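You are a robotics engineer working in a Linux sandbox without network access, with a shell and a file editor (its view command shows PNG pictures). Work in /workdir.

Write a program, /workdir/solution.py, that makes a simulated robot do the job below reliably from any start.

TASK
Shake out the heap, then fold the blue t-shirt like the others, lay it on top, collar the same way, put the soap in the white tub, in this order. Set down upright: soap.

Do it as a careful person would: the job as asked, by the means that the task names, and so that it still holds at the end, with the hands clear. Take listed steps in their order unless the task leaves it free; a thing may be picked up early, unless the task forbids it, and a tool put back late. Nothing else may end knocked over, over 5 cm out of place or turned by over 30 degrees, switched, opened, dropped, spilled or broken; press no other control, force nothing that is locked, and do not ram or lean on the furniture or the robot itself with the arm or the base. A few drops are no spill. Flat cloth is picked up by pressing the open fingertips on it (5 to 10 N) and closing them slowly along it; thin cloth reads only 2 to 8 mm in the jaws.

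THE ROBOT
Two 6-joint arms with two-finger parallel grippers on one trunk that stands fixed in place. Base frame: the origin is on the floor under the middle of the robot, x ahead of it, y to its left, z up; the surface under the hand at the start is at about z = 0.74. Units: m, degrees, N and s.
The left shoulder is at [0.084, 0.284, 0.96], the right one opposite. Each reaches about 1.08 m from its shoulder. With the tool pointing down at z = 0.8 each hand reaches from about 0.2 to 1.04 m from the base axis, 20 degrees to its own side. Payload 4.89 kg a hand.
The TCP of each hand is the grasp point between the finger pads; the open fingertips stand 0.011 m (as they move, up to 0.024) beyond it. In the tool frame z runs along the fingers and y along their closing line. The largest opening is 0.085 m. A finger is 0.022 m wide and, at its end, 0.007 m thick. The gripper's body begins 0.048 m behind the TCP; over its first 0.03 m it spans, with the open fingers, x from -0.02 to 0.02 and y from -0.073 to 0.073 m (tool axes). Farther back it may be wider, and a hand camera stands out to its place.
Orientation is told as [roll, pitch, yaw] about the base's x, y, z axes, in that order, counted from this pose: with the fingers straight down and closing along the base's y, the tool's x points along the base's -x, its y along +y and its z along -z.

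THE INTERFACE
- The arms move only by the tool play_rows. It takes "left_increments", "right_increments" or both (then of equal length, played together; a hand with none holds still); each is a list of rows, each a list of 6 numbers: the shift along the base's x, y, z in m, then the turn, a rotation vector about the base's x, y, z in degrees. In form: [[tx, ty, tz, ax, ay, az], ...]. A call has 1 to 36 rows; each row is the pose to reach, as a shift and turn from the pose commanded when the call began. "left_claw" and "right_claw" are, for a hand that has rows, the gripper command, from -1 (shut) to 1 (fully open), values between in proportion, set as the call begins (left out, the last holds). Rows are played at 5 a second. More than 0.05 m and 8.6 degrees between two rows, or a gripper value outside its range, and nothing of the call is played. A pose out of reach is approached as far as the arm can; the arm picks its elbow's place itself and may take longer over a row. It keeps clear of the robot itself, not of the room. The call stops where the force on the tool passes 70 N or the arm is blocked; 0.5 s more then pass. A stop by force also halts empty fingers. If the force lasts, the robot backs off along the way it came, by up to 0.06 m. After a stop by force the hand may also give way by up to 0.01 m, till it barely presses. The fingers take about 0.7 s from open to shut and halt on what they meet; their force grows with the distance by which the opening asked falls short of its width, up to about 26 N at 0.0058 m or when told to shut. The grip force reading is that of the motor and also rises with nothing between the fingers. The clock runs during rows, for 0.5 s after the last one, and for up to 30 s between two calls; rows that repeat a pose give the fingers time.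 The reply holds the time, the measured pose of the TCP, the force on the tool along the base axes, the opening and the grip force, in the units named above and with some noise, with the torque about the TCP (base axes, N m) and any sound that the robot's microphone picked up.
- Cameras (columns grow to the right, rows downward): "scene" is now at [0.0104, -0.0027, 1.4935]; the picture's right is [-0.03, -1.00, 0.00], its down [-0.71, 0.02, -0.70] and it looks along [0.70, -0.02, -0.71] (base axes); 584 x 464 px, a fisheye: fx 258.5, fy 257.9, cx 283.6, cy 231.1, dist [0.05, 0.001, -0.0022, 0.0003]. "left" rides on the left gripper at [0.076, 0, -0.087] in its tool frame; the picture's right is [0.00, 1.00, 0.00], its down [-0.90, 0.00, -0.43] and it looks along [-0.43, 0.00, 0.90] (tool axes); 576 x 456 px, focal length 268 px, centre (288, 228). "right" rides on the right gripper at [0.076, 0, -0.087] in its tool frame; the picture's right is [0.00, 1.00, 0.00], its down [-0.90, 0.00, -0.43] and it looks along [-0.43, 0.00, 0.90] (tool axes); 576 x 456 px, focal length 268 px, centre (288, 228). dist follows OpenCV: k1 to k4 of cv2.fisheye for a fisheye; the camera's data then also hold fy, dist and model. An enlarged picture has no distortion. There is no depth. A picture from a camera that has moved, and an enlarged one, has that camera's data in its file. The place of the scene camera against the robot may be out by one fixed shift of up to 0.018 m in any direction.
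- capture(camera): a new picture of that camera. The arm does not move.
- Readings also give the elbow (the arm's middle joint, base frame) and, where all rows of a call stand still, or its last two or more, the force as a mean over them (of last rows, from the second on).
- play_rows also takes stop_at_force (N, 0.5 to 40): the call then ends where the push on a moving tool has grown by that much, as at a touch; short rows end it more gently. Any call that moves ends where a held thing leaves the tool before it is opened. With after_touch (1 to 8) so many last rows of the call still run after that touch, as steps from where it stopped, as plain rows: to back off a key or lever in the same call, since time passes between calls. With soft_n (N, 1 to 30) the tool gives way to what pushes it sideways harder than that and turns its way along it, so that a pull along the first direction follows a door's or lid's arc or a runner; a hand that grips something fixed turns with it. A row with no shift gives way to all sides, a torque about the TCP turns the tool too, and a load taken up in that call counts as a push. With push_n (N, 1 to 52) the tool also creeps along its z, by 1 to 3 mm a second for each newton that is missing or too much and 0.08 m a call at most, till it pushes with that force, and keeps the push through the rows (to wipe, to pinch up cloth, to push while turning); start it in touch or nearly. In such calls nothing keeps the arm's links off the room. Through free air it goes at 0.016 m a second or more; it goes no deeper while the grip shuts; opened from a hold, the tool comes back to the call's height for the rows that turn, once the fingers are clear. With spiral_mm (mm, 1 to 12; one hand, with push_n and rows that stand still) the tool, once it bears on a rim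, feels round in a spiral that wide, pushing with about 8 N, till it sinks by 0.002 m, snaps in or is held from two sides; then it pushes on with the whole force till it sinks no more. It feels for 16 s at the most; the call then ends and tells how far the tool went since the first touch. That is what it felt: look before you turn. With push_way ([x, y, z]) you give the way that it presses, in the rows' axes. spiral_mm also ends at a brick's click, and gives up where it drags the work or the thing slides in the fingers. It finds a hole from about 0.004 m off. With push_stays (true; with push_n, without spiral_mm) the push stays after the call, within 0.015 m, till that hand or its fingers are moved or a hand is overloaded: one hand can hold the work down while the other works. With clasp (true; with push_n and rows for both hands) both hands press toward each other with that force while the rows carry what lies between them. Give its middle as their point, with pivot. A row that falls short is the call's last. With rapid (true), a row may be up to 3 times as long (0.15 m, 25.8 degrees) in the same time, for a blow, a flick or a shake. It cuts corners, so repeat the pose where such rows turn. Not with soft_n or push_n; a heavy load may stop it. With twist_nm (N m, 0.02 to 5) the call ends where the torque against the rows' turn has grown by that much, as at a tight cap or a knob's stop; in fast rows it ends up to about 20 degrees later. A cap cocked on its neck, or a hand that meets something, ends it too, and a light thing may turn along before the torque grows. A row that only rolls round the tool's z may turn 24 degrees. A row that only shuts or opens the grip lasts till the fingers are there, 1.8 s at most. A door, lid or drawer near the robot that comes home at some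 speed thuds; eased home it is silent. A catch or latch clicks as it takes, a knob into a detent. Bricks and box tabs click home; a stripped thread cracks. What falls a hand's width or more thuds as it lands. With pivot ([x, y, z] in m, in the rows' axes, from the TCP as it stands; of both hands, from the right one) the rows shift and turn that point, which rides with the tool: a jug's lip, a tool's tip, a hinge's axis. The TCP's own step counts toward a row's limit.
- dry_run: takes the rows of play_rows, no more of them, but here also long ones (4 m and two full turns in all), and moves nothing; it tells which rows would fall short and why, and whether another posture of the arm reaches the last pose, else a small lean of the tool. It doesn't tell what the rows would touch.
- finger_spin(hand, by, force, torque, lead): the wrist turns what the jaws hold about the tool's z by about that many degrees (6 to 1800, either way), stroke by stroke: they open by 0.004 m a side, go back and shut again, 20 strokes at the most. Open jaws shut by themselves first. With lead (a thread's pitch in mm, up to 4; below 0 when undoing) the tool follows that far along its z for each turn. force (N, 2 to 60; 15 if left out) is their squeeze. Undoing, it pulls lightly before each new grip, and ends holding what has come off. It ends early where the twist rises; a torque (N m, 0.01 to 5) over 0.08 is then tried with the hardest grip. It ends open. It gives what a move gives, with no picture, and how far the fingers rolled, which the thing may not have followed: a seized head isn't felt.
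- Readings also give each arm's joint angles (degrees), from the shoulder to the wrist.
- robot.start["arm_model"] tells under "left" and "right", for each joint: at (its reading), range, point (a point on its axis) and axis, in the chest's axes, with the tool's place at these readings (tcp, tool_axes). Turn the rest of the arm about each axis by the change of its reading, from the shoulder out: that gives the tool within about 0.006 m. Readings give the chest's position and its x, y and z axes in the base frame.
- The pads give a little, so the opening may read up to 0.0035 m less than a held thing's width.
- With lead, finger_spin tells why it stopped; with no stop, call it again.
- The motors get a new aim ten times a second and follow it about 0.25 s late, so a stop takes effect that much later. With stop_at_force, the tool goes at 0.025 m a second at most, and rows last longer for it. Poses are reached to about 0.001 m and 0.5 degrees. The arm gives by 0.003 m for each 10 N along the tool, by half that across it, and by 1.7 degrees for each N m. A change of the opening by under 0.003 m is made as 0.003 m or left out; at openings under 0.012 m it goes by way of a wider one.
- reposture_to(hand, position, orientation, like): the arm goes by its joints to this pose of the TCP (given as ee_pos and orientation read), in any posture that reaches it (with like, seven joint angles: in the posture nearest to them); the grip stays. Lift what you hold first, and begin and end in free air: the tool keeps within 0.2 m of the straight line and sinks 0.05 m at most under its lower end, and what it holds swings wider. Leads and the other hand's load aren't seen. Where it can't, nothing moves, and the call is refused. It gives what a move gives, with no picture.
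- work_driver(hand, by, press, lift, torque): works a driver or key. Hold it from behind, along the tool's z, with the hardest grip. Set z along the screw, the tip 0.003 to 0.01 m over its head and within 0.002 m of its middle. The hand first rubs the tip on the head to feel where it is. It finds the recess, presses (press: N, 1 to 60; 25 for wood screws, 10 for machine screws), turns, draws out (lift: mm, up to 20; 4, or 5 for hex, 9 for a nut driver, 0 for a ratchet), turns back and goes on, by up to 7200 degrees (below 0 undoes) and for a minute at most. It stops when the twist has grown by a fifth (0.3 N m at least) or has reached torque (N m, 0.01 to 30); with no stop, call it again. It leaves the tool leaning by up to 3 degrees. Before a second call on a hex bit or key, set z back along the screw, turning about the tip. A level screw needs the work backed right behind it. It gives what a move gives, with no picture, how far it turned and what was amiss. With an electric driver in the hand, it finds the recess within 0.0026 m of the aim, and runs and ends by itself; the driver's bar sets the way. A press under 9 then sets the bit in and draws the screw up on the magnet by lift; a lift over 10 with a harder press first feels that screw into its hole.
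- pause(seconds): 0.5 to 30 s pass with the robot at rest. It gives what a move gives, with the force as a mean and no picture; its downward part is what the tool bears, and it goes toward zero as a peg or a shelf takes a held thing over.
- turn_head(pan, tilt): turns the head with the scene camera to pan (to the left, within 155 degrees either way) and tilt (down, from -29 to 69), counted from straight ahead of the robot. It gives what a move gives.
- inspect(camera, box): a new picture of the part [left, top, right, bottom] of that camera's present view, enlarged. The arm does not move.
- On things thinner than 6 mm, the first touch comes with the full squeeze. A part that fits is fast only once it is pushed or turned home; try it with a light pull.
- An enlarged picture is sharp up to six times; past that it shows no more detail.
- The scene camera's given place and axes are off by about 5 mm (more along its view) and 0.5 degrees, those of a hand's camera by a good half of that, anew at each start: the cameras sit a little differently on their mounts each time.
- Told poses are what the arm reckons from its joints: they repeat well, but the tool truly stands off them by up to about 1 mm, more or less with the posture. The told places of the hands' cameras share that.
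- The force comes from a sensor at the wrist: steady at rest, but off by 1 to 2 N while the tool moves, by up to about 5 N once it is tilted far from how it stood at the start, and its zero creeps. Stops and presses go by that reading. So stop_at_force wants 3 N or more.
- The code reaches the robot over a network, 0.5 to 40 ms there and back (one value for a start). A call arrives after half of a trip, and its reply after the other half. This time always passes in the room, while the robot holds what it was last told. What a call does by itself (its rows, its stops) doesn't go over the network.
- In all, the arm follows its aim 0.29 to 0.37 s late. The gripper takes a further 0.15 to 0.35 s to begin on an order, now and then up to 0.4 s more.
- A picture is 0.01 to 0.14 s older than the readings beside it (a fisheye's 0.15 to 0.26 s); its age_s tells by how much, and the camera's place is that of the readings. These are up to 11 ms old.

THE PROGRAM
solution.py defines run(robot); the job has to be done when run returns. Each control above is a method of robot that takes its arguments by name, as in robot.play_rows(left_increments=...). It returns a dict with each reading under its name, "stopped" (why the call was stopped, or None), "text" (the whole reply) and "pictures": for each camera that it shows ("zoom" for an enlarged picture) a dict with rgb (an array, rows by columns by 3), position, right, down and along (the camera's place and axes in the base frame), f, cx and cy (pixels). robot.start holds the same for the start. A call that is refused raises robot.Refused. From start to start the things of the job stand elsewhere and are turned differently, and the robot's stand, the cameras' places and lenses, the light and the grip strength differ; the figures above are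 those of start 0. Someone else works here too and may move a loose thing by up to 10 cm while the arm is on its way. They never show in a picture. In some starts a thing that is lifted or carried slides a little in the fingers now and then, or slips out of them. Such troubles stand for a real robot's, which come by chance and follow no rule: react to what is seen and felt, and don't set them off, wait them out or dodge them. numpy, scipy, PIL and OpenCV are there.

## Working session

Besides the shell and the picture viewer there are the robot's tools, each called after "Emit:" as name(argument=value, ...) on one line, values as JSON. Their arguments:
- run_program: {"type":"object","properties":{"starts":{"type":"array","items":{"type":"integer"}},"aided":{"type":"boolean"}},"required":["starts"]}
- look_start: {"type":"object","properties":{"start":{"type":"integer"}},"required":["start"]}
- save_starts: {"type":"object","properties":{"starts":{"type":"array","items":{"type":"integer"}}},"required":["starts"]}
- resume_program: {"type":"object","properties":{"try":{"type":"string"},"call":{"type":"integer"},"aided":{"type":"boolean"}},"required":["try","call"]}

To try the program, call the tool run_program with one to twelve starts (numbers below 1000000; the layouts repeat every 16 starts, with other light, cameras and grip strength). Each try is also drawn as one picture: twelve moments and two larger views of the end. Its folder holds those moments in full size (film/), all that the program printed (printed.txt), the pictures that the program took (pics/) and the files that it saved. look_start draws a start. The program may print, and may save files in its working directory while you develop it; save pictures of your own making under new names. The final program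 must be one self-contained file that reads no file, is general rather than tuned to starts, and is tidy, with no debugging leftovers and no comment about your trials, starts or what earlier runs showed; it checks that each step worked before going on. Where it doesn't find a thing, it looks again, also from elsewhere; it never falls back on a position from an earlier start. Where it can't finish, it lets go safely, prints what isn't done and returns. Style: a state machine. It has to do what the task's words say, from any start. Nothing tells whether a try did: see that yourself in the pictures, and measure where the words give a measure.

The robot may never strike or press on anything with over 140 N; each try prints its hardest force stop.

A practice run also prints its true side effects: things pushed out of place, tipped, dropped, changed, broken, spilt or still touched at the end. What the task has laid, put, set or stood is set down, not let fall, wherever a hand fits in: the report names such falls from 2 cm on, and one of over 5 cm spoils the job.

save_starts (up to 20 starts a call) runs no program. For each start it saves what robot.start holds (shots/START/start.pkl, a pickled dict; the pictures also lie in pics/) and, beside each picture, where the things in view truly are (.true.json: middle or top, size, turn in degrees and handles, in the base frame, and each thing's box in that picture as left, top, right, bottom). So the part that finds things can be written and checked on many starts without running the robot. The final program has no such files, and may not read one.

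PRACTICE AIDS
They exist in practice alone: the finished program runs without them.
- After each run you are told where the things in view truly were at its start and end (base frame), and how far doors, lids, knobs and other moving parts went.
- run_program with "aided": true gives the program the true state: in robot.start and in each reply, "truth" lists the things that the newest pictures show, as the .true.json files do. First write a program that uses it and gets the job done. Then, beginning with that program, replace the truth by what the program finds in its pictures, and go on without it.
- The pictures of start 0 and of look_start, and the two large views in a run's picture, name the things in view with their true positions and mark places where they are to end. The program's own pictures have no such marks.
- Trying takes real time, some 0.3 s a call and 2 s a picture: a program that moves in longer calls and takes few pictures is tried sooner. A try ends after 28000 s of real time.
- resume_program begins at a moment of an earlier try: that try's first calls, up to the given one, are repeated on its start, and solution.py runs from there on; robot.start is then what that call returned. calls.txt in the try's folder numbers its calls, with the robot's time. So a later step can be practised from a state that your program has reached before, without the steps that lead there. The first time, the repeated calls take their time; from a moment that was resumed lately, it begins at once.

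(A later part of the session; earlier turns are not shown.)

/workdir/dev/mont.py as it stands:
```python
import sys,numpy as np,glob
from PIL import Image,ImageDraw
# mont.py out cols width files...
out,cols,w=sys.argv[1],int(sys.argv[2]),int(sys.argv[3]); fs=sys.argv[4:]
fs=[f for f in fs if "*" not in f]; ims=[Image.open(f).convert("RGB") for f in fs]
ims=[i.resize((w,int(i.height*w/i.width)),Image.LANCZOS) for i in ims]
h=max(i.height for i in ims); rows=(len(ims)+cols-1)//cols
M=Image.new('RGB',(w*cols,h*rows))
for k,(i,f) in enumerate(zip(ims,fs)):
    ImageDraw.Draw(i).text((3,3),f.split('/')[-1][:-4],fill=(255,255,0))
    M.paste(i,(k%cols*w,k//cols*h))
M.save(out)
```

```bash
cd /workdir; cat dev/parts/50_work.py dev/parts/60_job.py
```

```text
# ---------------------------------------------------------------- working at the table

@dataclass
class Grip:
    place: np.ndarray       # between the fingertips
    inward: np.ndarray      # the jaws close along this line
    yaw: float              # of the two yaws that do so, the one nearer to this is taken
    scoop: float = 0.0      # lean of the fingers toward inward
    slew: float = 90.0      # how far the closing line may be turned to gain reach or room
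    floor: float = 0.0      # height of the fingertips


class Bench:
    """What stands on the table, and the hand movements that all the steps share."""

    def __init__(self, robot):
        self.body = Body(robot)
        self.edge = self.pile = self.soap = self.tub = None
        self.lane = 0.0

    def obstacles(self):
        wall = Box((0.2, 4.0, 1.0), centre=np.array([self.edge + TABLE_DEPTH + 0.1, 0.0]))
        tray = replace(TRAY, centre=self.pile.centre, yaw=self.pile.yaw)
        dish = replace(DISH, centre=self.soap.centre, yaw=self.soap.yaw)
        return [wall, tray, self.pile, self.tub, dish, self.soap]

    def room(self, points, obstacles=None):
        return min(box.distance(points).min() for box in obstacles or self.obstacles())

    def free_span(self, near, far):
        """The right and left ends of the bare table between the tub and the pile, over that stretch of x."""
        xs, ys = np.arange(self.edge + near, self.edge + far, 0.02), np.arange(-0.4, 0.6, 0.005)
        places = np.array([(x, y, 0.0) for y in ys for x in xs])
        _, tray, _, tub, dish, _ = self.obstacles()
        right, left = (np.any(blocked.reshape(len(ys), -1), axis=1) for blocked in
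                       (tub.distance(places) < 0.01, (tray.distance(places) < 0) | (dish.distance(places) < 0.015)))
        return ys[right].max(initial=-0.4), ys[left & (ys > ys[right].max(initial=-0.4))].min(initial=0.6)

    def choose_lane(self):
        """The y of the strip of table on which the shirt is worked: with room for the sleeves and for the body."""
        lanes = np.arange(-0.1, 0.3, 0.005)
        spare = np.min([np.minimum(lanes - right, left - lanes) - half for (right, left), half in
                        ((self.free_span(0.08, 0.26), 0.26), (self.free_span(0.26, 0.52), 0.2))], 0)
        self.lane = float(lanes[(np.minimum(spare, 0) - 0.1 * np.abs(lanes - 0.03)).argmax()])

    def spot(self, depth, aside=0.0):
        return np.array([self.edge + depth, self.lane + aside])

    def overlook(self, hand, place, height):
        """The pose from which a hand's camera sees down on a place."""
        return pose(place - [0, SIDE[hand] * 0.02], height, OUTWARD_YAW[hand])

    def parked(self, hand):
        return self.overlook(hand, self.pile.centre if hand == "left" else self.tub.centre, 0.42)

    def away(self, hand):
        return pose((0.48, SIDE[hand] * 0.7), 0.4, OUTWARD_YAW[hand])

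    def travel(self, goals, opening=WIDE, then=None):
        """Takes the hands up, over to their goals and on to the poses of then; one by one if they would meet."""
        body = self.body
        starts = {h: body.pose(h) for h in goals}
        lifts = {h: raised(p, max(p[2], CLEAR)) for h, p in starts.items()}
        overs = {h: raised(p, max(p[2], CLEAR)) for h, p in goals.items()}
        orders = [[overs]] + [[{**lifts, first: overs[first]}, overs] for first in goals if len(goals) > 1]

        def tightest(order):
            stops = [lifts, *order]
            return min(body.gap({h: body.arms[h].fit(a[h] + t * (b[h] - a[h])) for h in goals})
                       for a, b in zip(stops, stops[1:]) for t in np.linspace(0.1, 0.9, 9))

        order = orders[0] if tightest(orders[0]) > ARM_GAP else max(orders, key=tightest)
        stops = [lifts, *order, goals] + ([{**goals, **then}] if then else [])
        body.move({h: [stop[h] for stop in stops] for h in goals}, [0.4] + [0.6] * len(order) + [0.4, 0.2][:1 + bool(then)],
                  opening, rest=0 if then else 1)

    def pinch_poses(self, hand, grip, opening, obstacles=None):
        """Poses for a pinch that are in reach and clear of other things, each with its awkwardness."""
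        arm, obstacles, found = self.body.arms[hand], obstacles or self.obstacles(), []
        slews = [s for s in range(-75, 91, 15) if abs(s) <= grip.slew]
        options = sorted((0.6 * abs(slew) + abs(tilt) + 2 * abs(tip), slew, tilt, tip)
                         for slew, tilt, tip in product(slews, range(-45, 46, 9), (-7, 0, 7)))
        for cost, slew, tilt, tip in options:
            closing = heading(angle_of(grip.inward) + slew)
            yaw = grip.yaw + wrap(angle_of(closing) - 90 - grip.yaw, 180)
            p = pose(grip.place, 0, yaw, tilt * heading(yaw) + (grip.scoop + tip) * closing)
            if abs(yaw - MIDDLE_YAW[hand]) > 172 or arm.slack(raised(p, grip.floor + 0.03)) < 0.015:
                continue
            points = hand_points(p, opening)
            tips, body = points[:10], points[10:]
            p[2] = grip.floor - tips[:, 2].min()
            points[:, 2] += p[2]
            on_table = body[body[:, 0] > self.edge - 0.02]
            if self.room(body, obstacles) > 0.018 and self.room(tips, obstacles) > 0.002 \
                    and on_table[:, 2].min(initial=1) > 0.015:
                found.append((cost, p))
        return found[:80]

    def plan_pinch(self, *choices, opening, onward=lambda hand, p: []):
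        """Of several choices of grips, the least awkward poses that keep the arms apart, also on their onward way."""
        plans = []
        for grips in choices:
            found = [self.pinch_poses(h, grip, opening) for h, grip in grips.items()]
            plans += [(sum(cost for cost, _ in pick), {h: p for h, (_, p) in zip(grips, pick)}) for pick in product(*found)]

        @cache
        def sweep(hand, p):
            arm, p = self.body.arms[hand], np.array(p)
            return [arm.balls(arm.fit(q)) for q in (raised(backed(p, 0.08), CLEAR), p, *onward(hand, p))]

        for _, poses in sorted(plans, key=lambda plan: plan[0])[:2500]:
            if len(poses) == 1 or all(room_between(*balls) > ARM_GAP
                                      for balls in zip(*(sweep(h, tuple(p)) for h, p in poses.items()))):
                return poses
        return None

    def pinch(self, poses, opening, force=7, thickness=0.008):
        """Presses the open fingertips on the cloth and shuts them along it; a hand that stays empty tries farther in."""
        body = self.body
        if poses is None:
            raise Trouble("the cloth cannot be reached where it should be pinched")
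        self.travel({h: backed(poses[h], 0.08) if h in poses else self.parked(h) for h in HANDS}, opening,
                    then={h: backed(p, thickness) for h, p in poses.items()})
        empty = poses
        for attempt in range(3):
            if attempt:
                body.move({h: [backed(poses[h], 0.025)] for h in empty}, 0.1, opening, rest=3)
                poses = {h: shifted(p, 0.008 * self.shirt.inward(p[:2])) for h, p in poses.items()}
                body.move({h: [backed(poses[h], thickness)] for h in empty}, 0.1)
            body.stay(empty, 3 + round(thickness / 0.003), push_n=force)
            body.stay(empty, 1, 0.0, push_n=force)
            empty = [h for h in poses if body.opening(h) < EMPTY]
            if not empty:
                return {h: body.pose(h) for h in poses}
        raise Trouble("the fingers do not get hold of the cloth")

    def check_hold(self, hands):
        if any(self.body.opening(h) < EMPTY for h in hands):
            raise Trouble("a hand does not hold the cloth")

    def carry(self, stops, speed=0.25, **options):
        """Moves the holding hands through stops, each a pose for every one of them, and checks the hold."""
        self.body.move({h: [stop[h] for stop in stops] for h in stops[0]}, speed, **options)
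        self.check_hold(stops[0])

    def comb(self, ways, opening=0.025, far=0.03):
        """Lets go and strokes on, so that the cloth that stood between the fingers lies down."""
        self.body.stay(ways, 1, opening)
        poses = {h: self.body.pose(h) for h in ways}
        self.body.move({h: [shifted(p, far * ways[h], 0.004), shifted(p, (far + 0.02) * ways[h], 0.06)]
                        for h, p in poses.items()}, [0.1, 0.25])

    def stroke(self, paths, speed, opening=0.0):
        """Runs the fingertips along their paths over the cloth, and lifts them off."""
        self.travel({h: raised(path[0], 0.06) for h, path in paths.items()}, opening, then={h: path[0] for h, path in paths.items()})
        self.body.move({h: [*path[1:], raised(path[-1], 0.05)] for h, path in paths.items()},
                       [speed] * (max(map(len, paths.values())) - 1) + [0.25])

    def shake(self, stop):
        low = {h: raised(p, p[2] - 0.1) for h, p in stop.items()}
        self.carry([low, low, stop, stop] * 2, 0.6, rest=1)

    def look(self):
        """Sees the shirt in the lane from above, and where the things beside it stand by now."""
        body = self.body
        self.travel({"left": pose(self.spot(0.2, 0.07), 0.46, OUTWARD_YAW["left"]), "right": self.parked("right")})
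        self.tub = View(body.capture("right"), self.tub.centre, (0.32, 0.32), grain=0.003).find_tub() or self.tub
        picture = body.capture("left")
        self.soap = View(picture, self.soap.centre, (0.2, 0.2), grain=0.002).find_soap(self.edge, 0.002) or self.soap
        view = View(body.enlarge("left", picture, self.spot(0.28), (0.3, 0.27)), self.spot(0.28), (0.34, 0.33))
        self.choose_lane()
        return view.find_shirt()

    def look_at_pile(self):
        self.travel({"left": self.overlook("left", self.pile.centre + [0.03, 0.0], 0.46), "right": self.parked("right")})
        close = self.body.enlarge("left", self.body.capture("left"), self.pile.centre, (0.19, 0.19))
        return View(close, self.pile.centre, (0.22, 0.22), self.pile.top + 0.006, 0.001).find_shirt()

    def look_around(self):
        """Views of the whole table from the head, with the arms out of the way."""
        self.travel({h: self.away(h) for h in HANDS})
        for pan, tilt in ((0, 45), (25, 40), (-25, 40), (0, 30)):
            self.body.call("turn_head", pan=pan, tilt=tilt)
            yield View(self.body.capture("scene"), (0.75, 0.05), (0.45, 0.8), grain=0.003)

# ---------------------------------------------------------------- the job

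class Job(Bench):
    """The state machine. A check looks and names the next state; an action is always followed by its check."""
    MOST_ACTIONS = 110
    MOST_TROUBLES = 25

    def __init__(self, robot):
        super().__init__(robot)
        self.steps = ["shake out the heap", "fold the shirt", "lay it on the pile", "put the soap in the tub"]
        self.steps_done = 0
        self.history = []
        self.shirt = self.frame = self.packet = self.plan = self.move = None
        self.checks = {self.draw: self.examine, self.spread: self.examine, self.retrieve: self.examine,
                       self.smooth: self.examine, self.fold_side: self.check_strip, self.fold_half: self.check_packet,
                       self.stack: self.check_stack, self.align: self.check_stack, self.move_soap: self.check_soap}

    def run(self):
        state, troubles = self.survey, 0
        while state and len(self.history) < self.MOST_ACTIONS and troubles < self.MOST_TROUBLES:
            try:
                following = state()
            except Trouble as trouble:
                print(f"{state.__name__}: {trouble}")
                troubles += 1
                following = state
                self.let_go()
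            if state in self.checks:
                self.history.append(self.move if state == self.spread else state.__name__)
            state = self.checks.get(state, following)
        with suppress(Trouble):
            self.travel({h: self.away(h) for h in HANDS})
        if self.steps[self.steps_done:]:
            print("Not done: " + ", ".join(self.steps[self.steps_done:]))

    def in_a_row(self, *actions):
        """How many of the latest actions were among these."""
        return len(list(takewhile(actions.__contains__, reversed(self.history))))

    def let_go(self):
        """Sets down what the hands still hold, and brings them apart if they are close."""
        body = self.body
        poses = {h: body.pose(h) for h in HANDS if EMPTY < body.opening(h) < 0.016}
        if any(p[2] > CLEAR for p in poses.values()):
            shift = self.spot(0.36) - np.mean([p[:2] for p in poses.values()], 0)
            with suppress(Trouble):
                body.move({h: [raised(shifted(p, shift), height) for height in (0.2, 0.04)] for h, p in poses.items()})
        with suppress(Trouble):
            if poses:
                body.stay(poses, 1, 0.04)
        for hand in sorted(HANDS, key=lambda h: body.pose(h)[0]):
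            if body.gap({}) < ARM_GAP:
                p = body.pose(hand)
                with suppress(Trouble):
                    body.move({hand: [raised(shifted(p, (0, SIDE[hand] * 0.1)), max(p[2], CLEAR))]})

    # ------------------------------------------------------------ finding things

    def survey(self):
        """Finds the pile and the tub with the head, then measures everything from above."""
        body = self.body
        for view in self.look_around():
            self.pile, self.tub = view.find_pile() or self.pile, view.find_tub() or self.tub
            if self.pile and self.tub:
                break
        else:
            raise Trouble("the pile or the white tub is not in view")
        pile = None
        for shift in ((0.08, 0.0), (0.0, 0.06), (0.14, -0.1)):
            self.travel({"left": self.overlook("left", self.pile.centre + shift, 0.46), "right": self.parked("right")})
            picture = body.capture("left")
            view = View(picture, self.pile.centre + [0.05, -0.12], (0.45, 0.35), grain=0.002)
            self.edge = view.find_table_edge(self.pile.centre[0] - 0.1) or self.edge
            self.soap = view.find_soap(self.pile.centre[0] - 0.15) or self.soap
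            close = body.enlarge("left", picture, self.pile.centre, (0.17, 0.17))
            pile = View(close, self.pile.centre, (0.2, 0.2), grain=0.001).find_pile() or pile
            if pile and self.edge and self.soap:
                self.pile = pile
                self.choose_lane()
                return self.examine
        raise Trouble("the soap, the pile or the table's edge is not in view")

    # ------------------------------------------------------------ shaking out

    def examine(self):
        """Picks the move that gets the shirt nearer to lying flat, face down, with its hem far."""
        self.steps_done = 0
        shirt = self.shirt = self.look()
        if shirt is None or self.in_a_row("draw") % 4 == 3:
            return self.retrieve
        hem = shirt.hem()
        self.frame = self.laid_out(hem)
        if self.frame:
            if min(self.frame.reach(shirt.outline, out)[1] for out in (-0.1, 0.1)) > SHIRT_LENGTH - 0.018:
                self.steps_done = 1
                return self.check_strip
            if self.in_a_row("smooth") < 3:
                return self.smooth
        for self.move, choices in self.spreads(hem):
            self.plan = self.plan_pinch(*choices, opening=0.034)
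            if self.plan:
                return self.spread
        return self.draw

    def laid_out(self, hem):
        """The frame from the neck toward the hem if the shirt lies ready to be folded, else None."""
        shirt = self.shirt
        if not hem or not hem.is_open or shirt.shows_print or area_of(shirt.outline) < 0.76 * SHIRT_AREA:
            return None
        neck = shirt.neck(hem.frame)
        if neck is None or neck[0] < self.edge - 0.01 or self.in_a_row("smooth", "hem") == 0:
            return None
        frame = Frame(neck, unit(hem.frame.origin - neck))
        sides = np.abs([frame.span(shirt.outline, up) for up in (0.08, 0.3, 0.38)])
        return frame if abs(angle_of(frame.up)) < 15 and sides.min() > 0.135 and sides.sum(1).min() > 0.295 else None

    def spreads(self, hem):
        """The pairs of corners to spread the shirt by, the most promising first."""
        shirt = self.shirt
        if hem and hem.is_open:
            right, left = hem.corners[::-1] if shirt.shows_print else hem.corners
            if abs(turn_to_level(left, right)) < 125 and self.in_a_row("hem", "smooth") < 2:
                along = unit(right - left)
                yield "hem", [{h: Grip(corner + 0.003 * hem.frame.up + 0.01 * SIDE[h] * along, along, -turn_to_level(left, right))
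                               for h, corner in zip(HANDS, (left, right))}]
            sleeves = [shirt.end(unit(unit(corner - hem.frame.origin) + 0.4 * hem.frame.up)) for corner in hem.corners]
            yield "side", [grips for pair in zip(hem.corners, sleeves) for grips in self.corner_grips(*pair)]
        if not self.history or self.in_a_row("open") >= 4:
            return
        if hem:
            yield "open", self.corner_grips(*hem.corners)
        tip = shirt.end(AHEAD)
        pair = (tip, shirt.partner(tip)) if self.in_a_row("draw", "retrieve") else [shirt.end(unit([-1, y])) for y in (0.8, -0.8)]
        if pair[1] is not None and length(pair[0] - pair[1]) > 0.17:
            yield "open", self.corner_grips(*pair)

    def corner_grip(self, corner, yaw):
        inward = self.shirt.inward(corner)
        place = corner + 0.018 * inward
        place[0] = max(place[0], self.edge + 0.015)
        return Grip(place, perp(inward), yaw)

    def corner_grips(self, *corners):
        """The ways in which the two hands can take two corners without crossing."""
        return [{h: self.corner_grip(corner, OUTWARD_YAW[h] / 2 - 0.6 * turn_to_level(*pair)) for h, corner in zip(HANDS, pair)}
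                for pair in (corners, corners[::-1]) if abs(turn_to_level(*pair)) < 125]

    def draw(self):
        """Takes the shirt up by its nearest corner, so that the farthest one comes to trail."""
        corner = self.shirt.end(-AHEAD)
        plan = self.plan_pinch(*({h: self.corner_grip(corner, OUTWARD_YAW[h] / 3)} for h in HANDS), opening=0.045)
        self.draw_in(self.pinch(plan, 0.045, thickness=0.014))

    def retrieve(self):
        """Takes the shirt up by its middle, wherever it lies."""
        shirt = next(filter(None, (view.find_shirt() for view in self.look_around())), None)
        if shirt is None:
            raise Trouble("the blue shirt is not in view")
        place = shirt.middle()
        under = [box for box in self.obstacles()[1:4] if box.distance(np.array([[*place, 0]]))[0] < 0.03]
        floor = max([box.top + 0.005 for box in under], default=0)
        place = shirt.view.lifted(place, floor + 0.02)
        plan = self.plan_pinch(*({h: Grip(place, AHEAD, OUTWARD_YAW[h], floor=floor)} for h in HANDS), opening=0.06)
        self.draw_in(self.pinch(plan, 0.06, thickness=0.03))

    def draw_in(self, holds):
        """Shakes the shirt from one hand and draws it onto the table over the edge."""
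        (hand, held), = holds.items()
        high = {hand: pose(self.spot(0.16), 0.58, held[3])}
        self.carry([{hand: raised(held, 0.16 + 2.2 * max(0, abs(held[1] - self.lane) - 0.15))}, high], 0.4)
        self.shake(high)
        end = self.spot(min(0.53, 0.95 - self.edge), SIDE[hand] * 0.08)
        way = [(self.spot(-0.05), 0.56), (self.spot(-0.05), 0.2), (self.spot(0.06), 0.06), (end, 0.025)]
        self.carry([{hand: pose(place, height, held[3])} for place, height in way], [0.3, 0.4, 0.25, 0.25])
        self.body.stay([hand], 1, 0.045)

    def spread(self):
        """Shakes the shirt out between two corners and draws it flat onto the table over the edge."""
        held = self.pinch(self.plan, 0.034, thickness=0.01)
        line, middle = held["left"][:2] - held["right"][:2], (held["left"][:2] + held["right"][:2]) / 2
        turn, width = turn_to_level(held["left"][:2], held["right"][:2]), min(length(line), 0.46)
        yaws = {h: np.clip(held[h][3] + turn, MIDDLE_YAW[h] - 150, MIDDLE_YAW[h] + 150) for h in HANDS}

        def lifting(t):
            centre, way = middle + t * (self.spot(0.1) - middle), heading(angle_of(line) + t * turn)
            return {h: pose(centre + SIDE[h] * way * width / 2, 0.06 + 0.52 * t ** 1.5, p[3] + t * (yaws[h] - p[3]),
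                            p[4:] * (1 - t * t)) for h, p in held.items()}

        def stop(depth, height, wider=0.0, free=(-1, 1)):
            ys = np.clip(self.lane + np.array([1, -1]) * (width + wider) / 2, *free)
            return {h: pose((self.edge + depth, y), height, yaws[h]) for h, y in zip(HANDS, ys)}

        self.carry([lifting(t) for t in np.linspace(0, 1, 5)], 0.4)
        self.carry([stop(0.1, 0.58, min(0.1, 0.48 - width))], stop_at_force=3)
        width = self.body.pose("left")[1] - self.body.pose("right")[1] - 0.012
        self.shake(stop(0.1, 0.6))
        free = np.add(self.free_span(0.35, 0.55), (0.05, -0.05))
        front = max(-0.09, 0.28 - self.edge)
        end = 0.44 if self.move == "hem" and self.shirt.shows_print else 0.48
        self.carry([stop(front, 0.58), stop(front, 0.25), stop(0.1, 0.11), stop(0.3, 0.09), stop(end - 0.04, 0.05, free=free),
                    stop(end, 0.014, free=free)], [0.3, 0.4, 0.25, 0.25, 0.25, 0.25])
        self.comb({h: unit([1, 0.5 * SIDE[h]]) for h in HANDS}, 0.03, 0.015)

    def smooth(self):
        """Flicks the hem over where it has turned back."""
        frame = self.frame
        ends = {h: min(frame.reach(self.shirt.outline, SIDE[h] * 0.1)[1], SHIRT_LENGTH - 0.025) for h in HANDS}
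        self.stroke({h: [pose(frame.place(end + step, SIDE[h] * 0.1), height, OUTWARD_YAW[h], 20 * frame.up)
                         for step, height in ((-0.055, 0.006), (-0.02, 0.006), (-0.005, 0.016), (0.03, 0.016))]
                     for h, end in ends.items()}, 0.06)
```

```bash
cd /workdir; cat dev/parts/70_fold.py dev/parts/80_soap.py dev/parts/90_run.py; cat dev/tail.py dev/build.py dev/x5.py dev/x6.py dev/ed.py
```

```text
    # ------------------------------------------------------------ folding

    def check_strip(self):
        """Finds what still lies outside the strip that the shirt is to be folded to."""
        if self.in_a_row("fold_side", "fold_half"):
            self.shirt = self.look()
            neck = self.shirt and self.shirt.neck(Frame(self.frame.origin, -self.frame.up))
            if neck is None or length(neck - self.frame.origin) > 0.05 or self.in_a_row("fold_side", "fold_half") > 6:
                return self.examine
            self.frame = Frame(neck, unit(self.frame.place(SHIRT_LENGTH, 0) - neck))
        outline, half = self.shirt.outline, self.pile.size[1] / 2
        up, left = self.frame.measure(outline)
        for hand in HANDS:
            out = SIDE[hand] * left
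            corner = np.where(up > 0.36, out + 0.5 * up, -1).argmax()
            sleeve = np.where(up < 0.3, out - 0.5 * np.maximum(0, up - 0.16), -1).argmax()
            self.plan = hand, {h: outline[k] for h, k in ((hand, corner), (OTHER[hand], sleeve)) if out[k] > half + 0.017}
            if self.plan[1]:
                return self.fold_side
        sides = np.abs([self.frame.span(outline, height) for height in (0.06, 0.15, 0.25, 0.35, 0.43)])
        if sides.min() < half - 0.03 or np.median(sides.sum(1)) < 2 * half - 0.022 or up.max() < SHIRT_LENGTH - 0.025:
            return self.examine
        return self.fold_half

    def fold_side(self):
        """Folds one side in over the back: its own hand takes the hem corner, the other hand the sleeve."""
        (hand, ends), frame = self.plan, self.frame
        side, other = SIDE[hand], OTHER[hand]
        combs = {hand: -0.8 * side * frame.left, other: -0.4 * side * frame.left}

        def grip(h, depth):
            if h == hand:
                return Grip(ends[h] - 0.02 * frame.up - 0.008 * side * frame.left, frame.left, 0, slew=45)
            return Grip(ends[h] + depth * self.shirt.inward(ends[h], 0.08), frame.up, OUTWARD_YAW[h], slew=45)

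        def way(h, p, hem_lean):
            in_bend, least, height, end, lean = (0.022, 0.03, 0.03, 0.018, hem_lean) if h == hand else (0.052, 0.07, 0.07, 0.024, 40)
            up, left = frame.measure(p[:2])
            goal = min(self.pile.size[1] + in_bend - side * left, side * left - least)
            path = arc(p, frame.place(up, side * goal), height, end, lean)
            return [*path, shifted(path[-1], 0.05 * combs[h], 0.06)]

        for depth, hem_lean in product((0.016, 0.028, 0.045, 0.065), (35, 15)):
            plan = self.plan_pinch({h: grip(h, depth) for h in ends}, opening=0.032, onward=partial(way, hem_lean=hem_lean))
            if plan:
                break
        held = self.pinch(plan, 0.032)
        self.body.move({h: way(h, p, hem_lean)[:-1] for h, p in held.items()}, 0.15)
        self.check_hold(held)
        self.comb({h: combs[h] for h in held})

    def fold_half(self):
        """Draws the strip nearer by its shoulders and lays them over onto the hem."""
        outline, frame = self.shirt.outline, self.frame
        grips = {}
        for h, edge in zip(HANDS, frame.span(outline, 0.05)[::-1]):
            out = SIDE[h] * np.clip(abs(edge) - 0.024, 0.068, 0.082)
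            grips[h] = Grip(frame.place(frame.reach(outline, out)[0] + 0.02, out), frame.up, OUTWARD_YAW[h], scoop=4, slew=15)
        held = self.pinch(self.plan_pinch(grips, opening=0.044), 0.044, thickness=0.012)
        drawn = -frame.up * min(0.18, frame.origin[0] - 0.27)
        self.carry([{h: shifted(p, share * drawn, 0.018) for h, p in held.items()} for share in (0.02, 1)], 0.15)
        hem = np.median([frame.reach(outline, out)[1] for out in (-0.06, -0.03, 0, 0.03, 0.06)])
        aside = np.mean(frame.span(outline, hem - 0.06))
        paths = {}
        for h, p in held.items():
            up, left = frame.measure(p[:2])
            paths[h] = arc(self.body.pose(h), frame.place(hem - up - 0.01, left + aside) + drawn, 0.16, 0.022, 40)
        self.body.move(paths, 0.2)
        self.check_hold(HANDS)
        self.comb({h: frame.up for h in HANDS})

    def slack(self):
        """Each folding that had to be done again makes the checks a little less strict."""
        return min(1 + 0.08 * (self.history.count("fold_half") - 1), 1.4)

    def check_packet(self):
        self.shirt = self.look()
        if self.shirt is None:
            return self.examine
        self.packet = self.shirt.packet(angle_of(self.frame.up), 0.012)
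        if self.packet.box.size[0] > 0.4:
            return self.check_strip
        flaws = self.packet.flaws(self.pile, 1.15 * self.slack())
        if flaws or self.in_a_row("stack") > 2:
            print("The fold is not neat: " + ", ".join(flaws))
            return self.examine
        self.steps_done = 2
        return self.stack

    # ------------------------------------------------------------ stacking

    def stack(self):
        """Lifts the folded shirt by its two sides, near the collar, and draws it onto the pile."""
        box, frame, pile, right_arm = self.packet.box, self.packet.frame, self.pile, self.body.arms["right"]
        ahead, hang = box.size[0] / 2 - 0.04, box.size[0] - 0.04
        sides = dict(zip(HANDS, frame.span(self.packet.outline, ahead)[::-1]))
        grips = {h: Grip(frame.place(ahead, sides[h] - SIDE[h] * 0.02), -SIDE[h] * frame.left, 90 - 90 * SIDE[h], scoop=10, slew=0)
                 for h in HANDS}
        held = self.pinch(self.plan_pinch(grips, opening=0.06), 0.06, force=9, thickness=0.02)

        def stop(centre, yaw, back, height):
            """The hands as they hold the shirt lying at that place, drawn back and raised."""
            axes = Frame(centre, heading(yaw))
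            return {h: pose(axes.place(ahead - back, sides[h] - SIDE[h] * 0.024), height, p[3] + yaw - box.yaw,
                            -SIDE[h] * 25 * axes.left) for h, p in held.items()}

        goal, nearer = pile.centre, 0.005 * unit(right_arm.base[:2] - pile.centre)
        while right_arm.slack(right_arm.fit(stop(goal, pile.yaw, 0, pile.top + 0.015)["right"])) < 0.004:
            goal = goal + nearer
        lift = [(0.02, 0.06), (0.09, hang - 0.04), (0.14, hang + 0.08)]
        lay = [(hang + 0.03, hang + 0.035), (hang + 0.02, hang - 0.02), (0.09, 0.09), (0.03, 0.035), (0.0, 0.015)]
        self.carry([stop(box.centre, box.yaw, *step) for step in lift], 0.15)
        self.carry([stop(goal, pile.yaw, back, pile.top + height) for back, height in lay], [0.2] + [0.15] * 4)
        if length(goal - pile.centre) > 0.008:
            self.comb({"right": -pile.axes[1]}, 0.04)
            self.carry([{"left": stop(pile.centre, pile.yaw, 0, pile.top + 0.015)["left"]}], 0.08)
            self.comb({"left": pile.axes[1]}, 0.04)
        else:
            self.comb({h: SIDE[h] * pile.axes[1] for h in HANDS}, 0.04)

    def check_stack(self):
        shirt = self.look_at_pile()
        if shirt is None or length(shirt.middle() - self.pile.centre) > 0.15:
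            return self.check_packet
        self.packet = shirt.packet(self.pile.yaw, shirt.view.height)
        flaws = self.packet.flaws(self.pile, self.slack())
        askew = np.abs((self.packet.box.corners() - self.pile.corners()) @ self.pile.axes.T).max() > 0.019 * self.slack()
        if flaws or askew and self.in_a_row("align") >= 3:
            print("The shirt does not lie neatly on the pile: " + ", ".join(flaws))
            return self.retrieve
        if askew:
            return self.align
        self.steps_done = 3
        return self.check_soap

    def align(self):
        """Pulls the shirt into place on the pile by the edge that has to lead."""
        box = self.packet.box
        shifts = self.pile.corners() - box.corners()
        edges = [((box.corners()[k] + box.corners()[k - 1]) / 2, (shifts[k] + shifts[k - 1]) / 2) for k in range(4)]
        place, shift = max(edges, key=lambda edge: unit(edge[0] - box.centre) @ edge[1])
        inward = unit(box.centre - place)
        grip = Grip(place + 0.018 * inward, inward, -45, scoop=7, slew=0, floor=self.pile.top + 0.005)
        held = self.pinch(self.plan_pinch({"left": grip}, opening=0.055), 0.055, force=9, thickness=0.015)["left"]
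        self.carry([{"left": shifted(held, share * shift, 0.012)} for share in (0, 1)], 0.06)
        self.comb({"left": -inward}, 0.04, 0.02)

    # ------------------------------------------------------------ the soap

    def see_soap(self, place):
        """The soap as a hand's camera sees it from above and aside of that place; or None."""
        hand = "left" if place[1] > self.lane - 0.02 else "right"
        for shift in ((-0.1, 0.0), (0.0, -SIDE[hand] * 0.12)):
            self.travel({hand: self.overlook(hand, place + shift, 0.28), OTHER[hand]: self.away(OTHER[hand])})
            soap = View(self.body.capture(hand), place, (0.17, 0.17), grain=0.001).find_soap(self.edge)
            if soap:
                return soap
        return None

    def find_soap(self):
        soap = self.see_soap(self.soap.centre)
        if soap:
            return soap
        for outline in [o for view in self.look_around() for o in view.soap_outlines(self.edge)][:3]:
            soap = self.see_soap(outline.mean(0))
            if soap:
                return soap
        raise Trouble("the soap is not in view")

    def find_tub(self):
        self.travel({"left": self.away("left"), "right": self.parked("right")})
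        tub = View(self.body.capture("right"), self.tub.centre, (0.32, 0.32), grain=0.003).find_tub()
        tub = tub or next(filter(None, (view.find_tub() for view in self.look_around())), None)
        if tub is None:
            raise Trouble("the white tub is not in view")
        return tub

    def check_soap(self):
        self.tub = self.find_tub()
        self.soap = self.find_soap()
        if self.tub.distance(np.c_[self.soap.corners(), np.zeros(4) - 1]).max() < -0.015:
            self.steps_done = 4
            return None
        return self.move_soap

    def move_soap(self):
        """Carries the soap into the tub, or as far as the middle of the table for the other hand to take it on."""
        body, soap = self.body, self.soap
        grip = Grip(soap.centre, soap.axes[1], 0, slew=0, floor=0.026)
        options = [(cost + 5 * (h == "left"), h, p) for h in HANDS for cost, p in self.pinch_poses(h, grip, 0.07, self.obstacles()[:-2])]
        if not options:
            raise Trouble("the soap cannot be reached")
        _, hand, p = min(options, key=lambda option: option[0])
        self.travel({hand: backed(p, 0.1), OTHER[hand]: self.away(OTHER[hand])}, 0.07)
        seen = View(body.capture(hand), soap.centre, (0.1, 0.1), grain=0.001).find_soap(self.edge)
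        if seen is None or length(seen.centre - soap.centre) > 0.012 or abs(wrap(seen.yaw - soap.yaw, 180)) > 12:
            raise Trouble("the soap is no longer where it was")
        body.move({hand: [backed(p, 0.06), p]}, [0.2, 0.08])
        body.stay([hand], 1, 0.0)
        try:
            if abs(body.opening(hand) - SOAP.size[1]) > 0.006:
                raise Trouble("the hand does not hold the soap")
            self.carry_soap(hand, body.pose(hand))
        finally:
            self.soap = replace(soap, centre=body.pose(hand)[:2])
            self.set_down(hand)

    def soap_goal(self, hand, held, *places):
        """The hand's pose, turned least, with the soap upright at the first of these places that it reaches; or None."""
        for place, turn in product(places, sorted(range(-180, 181, 15), key=abs)):
            p = pose(place, held[2], held[3] + turn, length(held[4:]) * heading(angle_of(held[4:]) + turn))
            if abs(p[3] - MIDDLE_YAW[hand]) < 150 and self.body.arms[hand].slack(p) > 0.015:
                return p
        return None

    def carry_soap(self, hand, held):
        """Takes the soap low over the table and the tub's rim to just above where it is to stand."""
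        low, over = 0.018, TUB.top + 0.015
        gate = self.soap_goal(hand, held, *(self.spot(depth) for depth in np.arange(held[0] - self.edge, 0, -0.03)))
        self.carry([{hand: shifted(held, 0, low)}], 0.08)
        for _ in range(3):
            tub, here = self.tub, self.body.pose(hand)
            goal = self.soap_goal(hand, held, *(tub.centre + shift * unit(gate[:2] - tub.centre) for shift in (0, 0.04)))
            if goal is None:
                relay = self.soap_goal(hand, held, self.spot(0.25))
                self.carry([{hand: shifted(p, 0, low)} for p in (gate, relay)], 0.15)
                return
            way = [shifted(goal, 0, over)]
            if here[2] < over:
                outside = next((p for p in np.linspace(goal, gate, 40) if tub.distance(p[None, :3])[0] > 0.09), gate)
                way = [shifted(gate, 0, low), shifted(outside, 0, low), shifted(outside, 0, over), *way]
            self.carry([{hand: p} for p in way], 0.15)
            self.tub = View(self.body.capture(hand), tub.centre, (0.32, 0.32), grain=0.003).find_tub() or tub
            if length(self.tub.centre - tub.centre) < 0.02:
                self.carry([{hand: shifted(goal, 0, 0.015)}], 0.08)
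                return

    def set_down(self, hand):
        """Lowers what the hand holds till it stands, lets go and rises."""
        body = self.body
        if body.opening(hand) > 0.016:
            body.move({hand: [raised(body.pose(hand), 0.004)]}, 0.02, stop_at_force=4)
        body.stay([hand], 1, min(body.opening(hand) + 0.025, WIDE))
        body.move({hand: [backed(body.pose(hand), 0.1)]}, 0.12)
def run(robot):
    Job(robot).run()
# ---- development only
import sys, os, re, time, pickle, traceback
from PIL import Image
DEV = dict(n=0, k=0, truth={}, pic=None, t0=time.time())
def truth(name='blue t-shirt'): return DEV['truth'].get(name)
def startno(): return int(re.search(r'start(\d+)', os.getcwd()).group(1))
_call = Body.call
def call(s, name, **k):
    r = _call(s, name, **k); DEV['n'] += 1
    for t in r.get('truth') or []: DEV['truth'][t['name']] = t
    for p in (r.get('pictures') or {}).values(): DEV['pic'] = p
    extra = [l for l in r['text'].split('\n') if not l.startswith(('left_', 'right_', 'chest', 'head', 'time_s', 'left joints', 'right joints', 'stops so'))]
    if name in ('play_rows', 'pause'):
        f = lambda h: '%s(%.3f %.3f %.3f|%.0f %.0f %.0f) F%.0f,%.0f,%.0f o%.1f' % (h[0], *s.pose(h), *s.now[h + '_wrist_force'], s.opening(h) * 1000)
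        print('  #%d t%.0f' % (DEV['n'], s.now['time_s']), *[f(h) for h in HANDS if h + '_increments' in k], *extra)
    return r
Body.call = call
_rows = Body.rows
def rows(s, paths, speed):
    r = _rows(s, paths, speed); g = min(s.gap(dict(zip(paths, x))) for x in r[::2])
    if g < 0.03: print('  gap %.3f' % g)
    return r
Body.rows = rows
def keep(job, tag, view=None, pic=None):
    DEV['k'] += 1; name = 'v%02d_%s' % (DEV['k'], tag)
    Image.fromarray(view.rgb if view else pic['rgb']).save(name + '.png')
    t = truth(); print('PIC', name, 'call', DEV['n'], t and (t['own_corners'], t['neck'], t['lies_open'], t['top_z']))
    if view: pickle.dump(dict(cam=DEV['pic'], E=job.edge, yc=job.lane, truth=t, state={k: (vars(v) if isinstance(v, Box) else v) for k, v in vars(job).items() if k in ('edge', 'lane', 'pile', 'tub', 'soap', 'history')} | ({'frame': (job.frame.origin, job.frame.up)} if job.frame else {})), open(name + '.pkl', 'wb'))
def side_view(job, tag, centre, half=0.25):
    keep(job, tag, pic=job.body.enlarge('scene', job.body.capture('scene'), np.array(centre), (half, half)))
_look = Bench.look
def look(s, *a, **k):
    sh = _look(s, *a, **k)
    if sh is None: print('  no shirt'); return sh
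    keep(s, s.history[-1] if s.history else 'heap', sh.view)
    hem = sh.hem(); print('  lane %.3f' % s.lane, 'hem', hem and (hem.corners.round(2).tolist(), bool(hem.is_open)), 'print', sh.shows_print, 'tub', s.tub.centre.round(3), 'soap', s.soap.centre.round(3), 'open %.2f' % (area_of(sh.outline) / SHIRT_AREA))
    if s.frame is not None and DEV.get('state') == 'check_strip': print('SPAN', ' '.join('%.2f:(%.3f %.3f)' % (u, *s.frame.span(sh.outline, u)) for u in (0.05, 0.12, 0.2, 0.3, 0.4, 0.46)), 'len %.3f' % s.frame.reach(sh.outline, 0)[1])
    return sh
Bench.look = look
_lp = Bench.look_at_pile
def look_at_pile(s):
    sh = _lp(s)
    if sh: keep(s, 'pile', sh.view); side_view(s, 'pileside', s.pile.centre, 0.17)
    return sh
Bench.look_at_pile = look_at_pile
_flaws = Packet.flaws
def flaws(s, model, slack):
    size = np.array(s.box.size[:2]); sun = s.sun is not None and np.array(s.frame.measure(s.sun))
    print('PACKET size', size.round(3), 'model', np.round(model.size[:2], 3), 'out %.3f fill %.3f' % (s.sticks_out, area_of(s.outline) / size.prod()), 'sun', sun is not False and np.round([size[0] / 2 - sun[0], sun[1]], 3),
          'offset', ((s.box.centre - model.centre) @ model.axes.T).round(3), 'turn %.1f' % (s.box.yaw - model.yaw))
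    return _flaws(s, model, slack)
Packet.flaws = flaws
def logged(f):
    def g(s): DEV['state'] = f.__name__; print('STATE', f.__name__, s.move if f.__name__ == 'spread' else '', 't%.0f real %.0f call %d' % (s.body.now['time_s'], time.time() - DEV['t0'], DEV['n'])); return f(s)
    g.__name__ = f.__name__; return g
for _n in ('survey examine draw retrieve spread smooth check_strip fold_side fold_half check_packet stack check_stack align check_soap move_soap right_soap').split():
    if hasattr(Job, _n): setattr(Job, _n, logged(getattr(Job, _n)))
_comb = Bench.comb
def comb(s, ways, *a, **k):
    if DEV.get('state') in DEV.get('watch', ()):
        side_view(s, 'held_' + DEV['state'], np.mean([s.body.pose(h)[:2] for h in ways], 0) - [0.05, 0], 0.22)
    return _comb(s, ways, *a, **k)
Bench.comb = comb
def restore(robot, path):
    if 'left_ee_pos' not in robot.start: robot.start.update(robot.pause(seconds=0.5))
    if 'arm_model' not in robot.start: robot.start['arm_model'] = pickle.load(open('/workdir/shots/0/start.pkl', 'rb'))['arm_model']
    job = Job(robot)
    for k, v in pickle.load(open(path, 'rb'))['state'].items(): setattr(job, k, Box(**v) if isinstance(v, dict) else Frame(*v) if k == 'frame' else v)
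    return job
def go(job, state):
    job.survey = lambda: state
    job.run()
def main(robot): Job(robot).run()
def run(robot):
    sys.stdout = open('log.txt', 'w', buffering=1)
    try: main(robot)
    except Exception: traceback.print_exc(file=sys.stdout)
    print('END real %.0f' % (time.time() - DEV['t0']))
import sys,glob
# build.py [final] : parts -> dev/sol.py ; solution.py = sol (+ dev tail unless final)
src=''.join(open(f).read() for f in sorted(glob.glob('/workdir/dev/parts/[1-9]*.py'))).rstrip()+'\n'
open('/workdir/dev/sol.py','w').write(src)
if 'final' in sys.argv: open('/workdir/solution.py','w').write(src)
else:
    tail=open('/workdir/dev/tail.py').read()
    for a in sys.argv[1:]: tail+='\n'+open(f'/workdir/dev/{a}.py').read()
    open('/workdir/solution.py','w').write(src+'\n\n'+tail)
def main(robot):
    job = restore(robot, '/workdir/runs/020_start7/v06_spread.pkl'); job.history = ['hem', 'smooth']; job.MOST_ACTIONS = 9
    go(job, job.examine)
_ft = View.find_tub
def ft(s):
    t = _ft(s); print('  find_tub', t and (t.centre.round(3), round(t.yaw)), 'eye', s.eye.round(2)); DEV['k'] += 1; Image.fromarray(s.rgb).save('t%02d.png' % DEV['k']); return t
View.find_tub = ft
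_fs = View.find_soap
def fs(s, *a):
    t = _fs(s, *a); print('  find_soap', t and (t.centre.round(3), round(t.yaw)), 'eye', s.eye.round(2), (truth('soap') or {}).get('middle')); DEV['k'] += 1; Image.fromarray(s.rgb).save('s%02d.png' % DEV['k']); return t
View.find_soap = fs
def main(robot):
    job = Job(robot); job.MOST_ACTIONS = 4; job.MOST_TROUBLES = 4; job.survey(); go(job, job.check_soap)
P='/workdir/dev/parts/'
def sub(f,a,b,cnt=1):
    f=f if f[0]=='/' else P+f
    s=open(f).read(); assert a in s,(f,a); open(f,'w').write(s.replace(a,b,cnt))
def between(f,a,b,new):
    f=f if f[0]=='/' else P+f
    s=open(f).read(); i=s.index(a); j=s.index(b,i) if b else len(s); open(f,'w').write(s[:i]+new+s[j:])
```

```bash
cd /workdir; cat runs/030_start37/log.txt | cut -c1-220; ls runs/030_start37 runs/030_start37/pics runs/030_start37/film; cat runs/030_start37/printed.txt | head -40
```

```text
STATE survey  t0 real 0 call 0
  #1 t2 l(0.480 0.700 0.400|-90 0 0) F0,-0,0 o85.1 r(0.480 -0.700 0.400|90 -0 0) F0,0,0 o85.1
  find_tub (array([ 0.637, -0.438]), -82) eye [0.01 0.   0.75]
  #4 t6 l(0.729 0.391 0.459|-90 -0 -0) F0,0,0 o85.1 r(0.638 -0.418 0.420|90 0 0) F0,-0,-0 o85.1
  find_soap (array([0.89 , 0.316]), 87) eye [0.73 0.47 0.57] None
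STATE check_soap  t6 real 9 call 6
  #7 t8 l(0.480 0.701 0.401|-90 0 -0) F0,0,0 o85.1 r(0.638 -0.418 0.420|90 0 0) F0,-0,-0 o85.1
  find_tub None eye [ 0.64 -0.5   0.53]
  #9 t10 l(0.480 0.700 0.400|-90 0 -0) F0,0,0 o85.1 r(0.479 -0.700 0.400|90 0 -0) F0,0,0 o85.1
  find_tub (array([ 0.638, -0.439]), -82) eye [0.01 0.   0.75]
  #12 t14 l(0.789 0.296 0.280|-90 -0 0) F0,0,-0 o85.1 r(0.479 -0.701 0.400|90 0 -0) F0,1,0 o85.1
  find_soap (array([0.888, 0.318]), 85) eye [0.79 0.37 0.39] None
STATE move_soap  t14 real 19 call 13
  #14 t18 l(0.889 0.318 0.118|85 0 0) F0,0,0 o70.4 r(0.480 -0.700 0.400|90 -0 -0) F0,-0,-0 o70.4
  find_soap (array([0.884, 0.315]), 85) eye [0.88 0.24 0.23] None
  #16 t20 l(0.888 0.318 0.017|85 -0 -0) F0,0,0 o70.4
  #17 t21 l(0.888 0.318 0.017|85 -0 -0) F0,0,1 o30.1
  #18 t23 l(0.888 0.318 0.036|85 -0 -0) F0,-0,-2 o30.1
  #19 t27 l(0.704 -0.011 0.035|85 -0 -0) F0,0,-1 o30.1
  #20 t29 l(0.705 -0.011 0.019|85 -0 -0) F0,0,1 o30.1 stopped in row 7 (left hand): the force on the tool changed by as much as was asked; the commanded pose now lies on the row's line, as far along as the tool got
  #21 t30 l(0.705 -0.011 0.018|85 -0 -0) F0,0,0 o55.3
  #22 t32 l(0.705 -0.010 0.118|85 -0 -0) F-0,0,-1 o55.3
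STATE check_soap  t32 real 78 call 22
  #23 t36 l(0.479 0.700 0.400|-90 -0 -0) F-0,0,-0 o85.1 r(0.637 -0.418 0.420|90 -0 -0) F0,0,-0 o85.1
  find_tub None eye [ 0.64 -0.49  0.53]
  #25 t38 l(0.480 0.700 0.400|-90 0 -0) F-0,0,0 o85.1 r(0.479 -0.701 0.400|90 0 0) F0,-0,0 o85.1
  find_tub (array([ 0.638, -0.438]), -82) eye [0.01 0.   0.75]
  #28 t41 l(0.603 -0.031 0.280|-90 -0 0) F-0,0,0 o85.1 r(0.481 -0.700 0.400|90 -0 -0) F0,-0,0 o85.1
  find_soap (array([ 0.715, -0.012]), 87) eye [0.6  0.05 0.39] None
STATE move_soap  t41 real 90 call 29
  #30 t45 l(0.480 0.700 0.399|-90 0 0) F0,0,-0 o70.4 r(0.715 -0.012 0.118|87 -0 0) F0,0,-0 o70.4
  find_soap (array([ 0.72 , -0.018]), 85) eye [ 0.71 -0.09  0.23] None
  #32 t47 r(0.716 -0.012 0.018|87 -0 0) F0,-0,1 o70.4
  #33 t49 r(0.716 -0.012 0.019|87 -0 0) F0,-0,1 o30.1
  #34 t50 r(0.716 -0.012 0.036|87 -0 0) F0,0,-2 o30.1
  #35 t54 r(0.638 -0.439 0.109|87 -0 -0) F0,0,-2 o30.1
  find_tub None eye [ 0.63 -0.52  0.22]
  #37 t56 r(0.638 -0.437 0.036|87 0 -0) F1,1,5 o30.1 heard: thud
  #38 t57 r(0.638 -0.438 0.035|87 0 -0) F0,0,-2 o30.1 stopped in row 2 (right hand): the force on the tool changed by as much as was asked; the commanded pose now lies on the row's line, as far along as the tool got
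  #39 t58 r(0.637 -0.437 0.036|87 0 0) F0,0,0 o55.3
  #40 t60 r(0.637 -0.437 0.136|87 0 0) F-0,-0,-1 o55.3
STATE check_soap  t60 real 135 call 40
  #41 t63 l(0.480 0.700 0.400|-90 0 0) F-0,0,-0 o85.1 r(0.637 -0.419 0.420|90 -0 0) F0,0,-0 o85.1
  find_tub None eye [ 0.64 -0.5   0.53]
  #43 t65 l(0.480 0.700 0.401|-90 0 -0) F-0,-0,0 o85.1 r(0.481 -0.700 0.400|90 0 -0) F-0,0,-0 o85.1
  find_tub None eye [0.01 0.   0.75]
  find_tub None eye [0.01 0.04 0.76]
  find_tub None eye [ 0.01 -0.04  0.76]
  find_tub None eye [ 0.02 -0.    0.78]
check_soap: the white tub is not in view
STATE check_soap  t70 real 147 call 51
  #52 t73 l(0.480 0.700 0.400|-90 -0 0) F-0,0,-0 o85.1 r(0.637 -0.417 0.421|90 -0 -0) F0,0,-0 o85.1
  find_tub None eye [ 0.64 -0.49  0.53]
  #54 t75 l(0.480 0.700 0.399|-90 0 0) F0,0,-0 o85.1 r(0.480 -0.700 0.399|90 -0 0) F0,0,-1 o85.1
  find_tub None eye [ 0.01 -0.    0.75]
  find_tub None eye [0.01 0.04 0.76]
  find_tub None eye [ 0.01 -0.04  0.76]
  find_tub None eye [ 0.02 -0.    0.78]
check_soap: the white tub is not in view
STATE check_soap  t81 real 158 call 62
  #63 t83 l(0.480 0.700 0.401|-90 -0 0) F0,0,0 o85.1 r(0.638 -0.418 0.421|90 -0 -0) F0,-0,0 o85.1
  find_tub None eye [ 0.64 -0.49  0.53]
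  #65 t85 l(0.481 0.700 0.400|-90 0 0) F-0,0,0 o85.1 r(0.480 -0.701 0.400|90 0 0) F-0,0,0 o85.1
  find_tub None eye [0.01 0.   0.75]
  find_tub None eye [0.01 0.04 0.76]
  find_tub None eye [ 0.01 -0.04  0.76]
  find_tub None eye [ 0.02 -0.    0.78]
check_soap: the white tub is not in view
STATE check_soap  t91 real 170 call 73
  #74 t93 l(0.479 0.700 0.400|-90 0 -0) F-0,0,-0 o85.1 r(0.637 -0.417 0.420|90 -0 0) F0,0,-0 o85.1
  find_tub None eye [ 0.64 -0.49  0.53]
  #76 t95 l(0.480 0.700 0.400|-90 0 -0) F-0,-0,-0 o85.1 r(0.480 -0.701 0.400|90 -0 0) F0,-0,-1 o85.1
  find_tub None eye [ 0.01 -0.    0.75]
  find_tub None eye [0.01 0.04 0.76]
  find_tub None eye [ 0.01 -0.04  0.76]
  find_tub None eye [0.02 0.   0.78]
check_soap: the white tub is not in view
  #85 t103 l(0.480 0.700 0.400|-90 -0 0) F-0,0,0 o85.1 r(0.480 -0.701 0.400|90 -0 -0) F-0,0,-0 o85.1
Not done: shake out the heap, fold the shirt, lay it on the pile, put the soap in the tub
END real 185
runs/030_start37:
calls.txt
film
film.png
log.txt
pics
printed.txt
s02.png
s05.png
s06.png
s09.png
s10.png
solution.py
t01.png
t03.png
t04.png
t07.png
t08.png
t11.png
t12.png
t13.png
t14.png
t15.png
t16.png
t17.png
t18.png
t19.png
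t20.png
t21.png
t22.png
t23.png
t24.png
t25.png
t26.png
t27.png
t28.png
t29.png
t30.png
t31.png

runs/030_start37/film:
00_0s.png
01_11s.png
02_29s.png
03_45s.png
04_63s.png
05_69s.png
06_76s.png
07_79s.png
08_86s.png
09_91s.png
10_98s.png
11_103s.png

runs/030_start37/pics:
000_left.json
000_left.png
000_right.json
000_right.png
000_scene.json
000_scene.png
003_scene.json
003_scene.png
005_left.json
005_left.png
006_zoom.json
006_zoom.png
008_right.json
008_right.png
012_scene.json
012_scene.png
014_left.json
014_left.png
017_left.json
017_left.png
029_right.json
029_right.png
032_scene.json
032_scene.png
034_left.json
034_left.png
037_right.json
037_right.png
043_right.json
043_right.png
051_right.json
051_right.png
054_scene.json
054_scene.png
056_scene.json
056_scene.png
058_scene.json
058_scene.png
060_scene.json
060_scene.png
062_right.json
062_right.png
066_scene.json
066_scene.png
068_scene.json
068_scene.png
070_scene.json
070_scene.png
072_scene.json
072_scene.png
074_right.json
074_right.png
078_scene.json
078_scene.png
080_scene.json
080_scene.png
082_scene.json
082_scene.png
084_scene.json
084_scene.png
086_right.json
086_right.png
090_scene.json
090_scene.png
092_scene.json
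092_scene.png
094_scene.json
094_scene.png
096_scene.json
096_scene.png
```

```bash
cd /workdir; python3 dev/mont.py m 3 580 runs/030_start37/pics/032_scene.png runs/030_start37/pics/037_right.png runs/030_start37/pics/043_right.png runs/030_start37/film/03_45s.png runs/030_start37/film/04_63s.png runs/030_start37/pics/029_right.png; sed -n 30,48p runs/030_start37/calls.txt | cut -c1-250
```

```text
30 44.7 s play_rows
31 44.7 s capture
32 46.7 s play_rows
33 48.8 s play_rows
34 49.8 s play_rows
35 54.3 s play_rows
36 54.3 s capture
37 56.0 s play_rows
38 57.0 s play_rows
39 58.5 s play_rows
40 60.2 s play_rows
41 62.6 s play_rows
42 62.7 s capture
43 64.6 s play_rows
44 65.6 s turn_head
45 65.6 s capture
46 67.2 s turn_head
47 67.2 s capture
48 69.0 s turn_headTraceback (most recent call last):
    format = EXTENSION[ext]
             ~~~~~~~~~^^^^^
KeyError: ''

The above exception was the direct cause of the following exception:

Traceback (most recent call last):
  File "/workdir/dev/mont.py", line 12, in <module>
    M.save(out)
    ~~~~~~^^^^^
ValueError: unknown file extension: 
```

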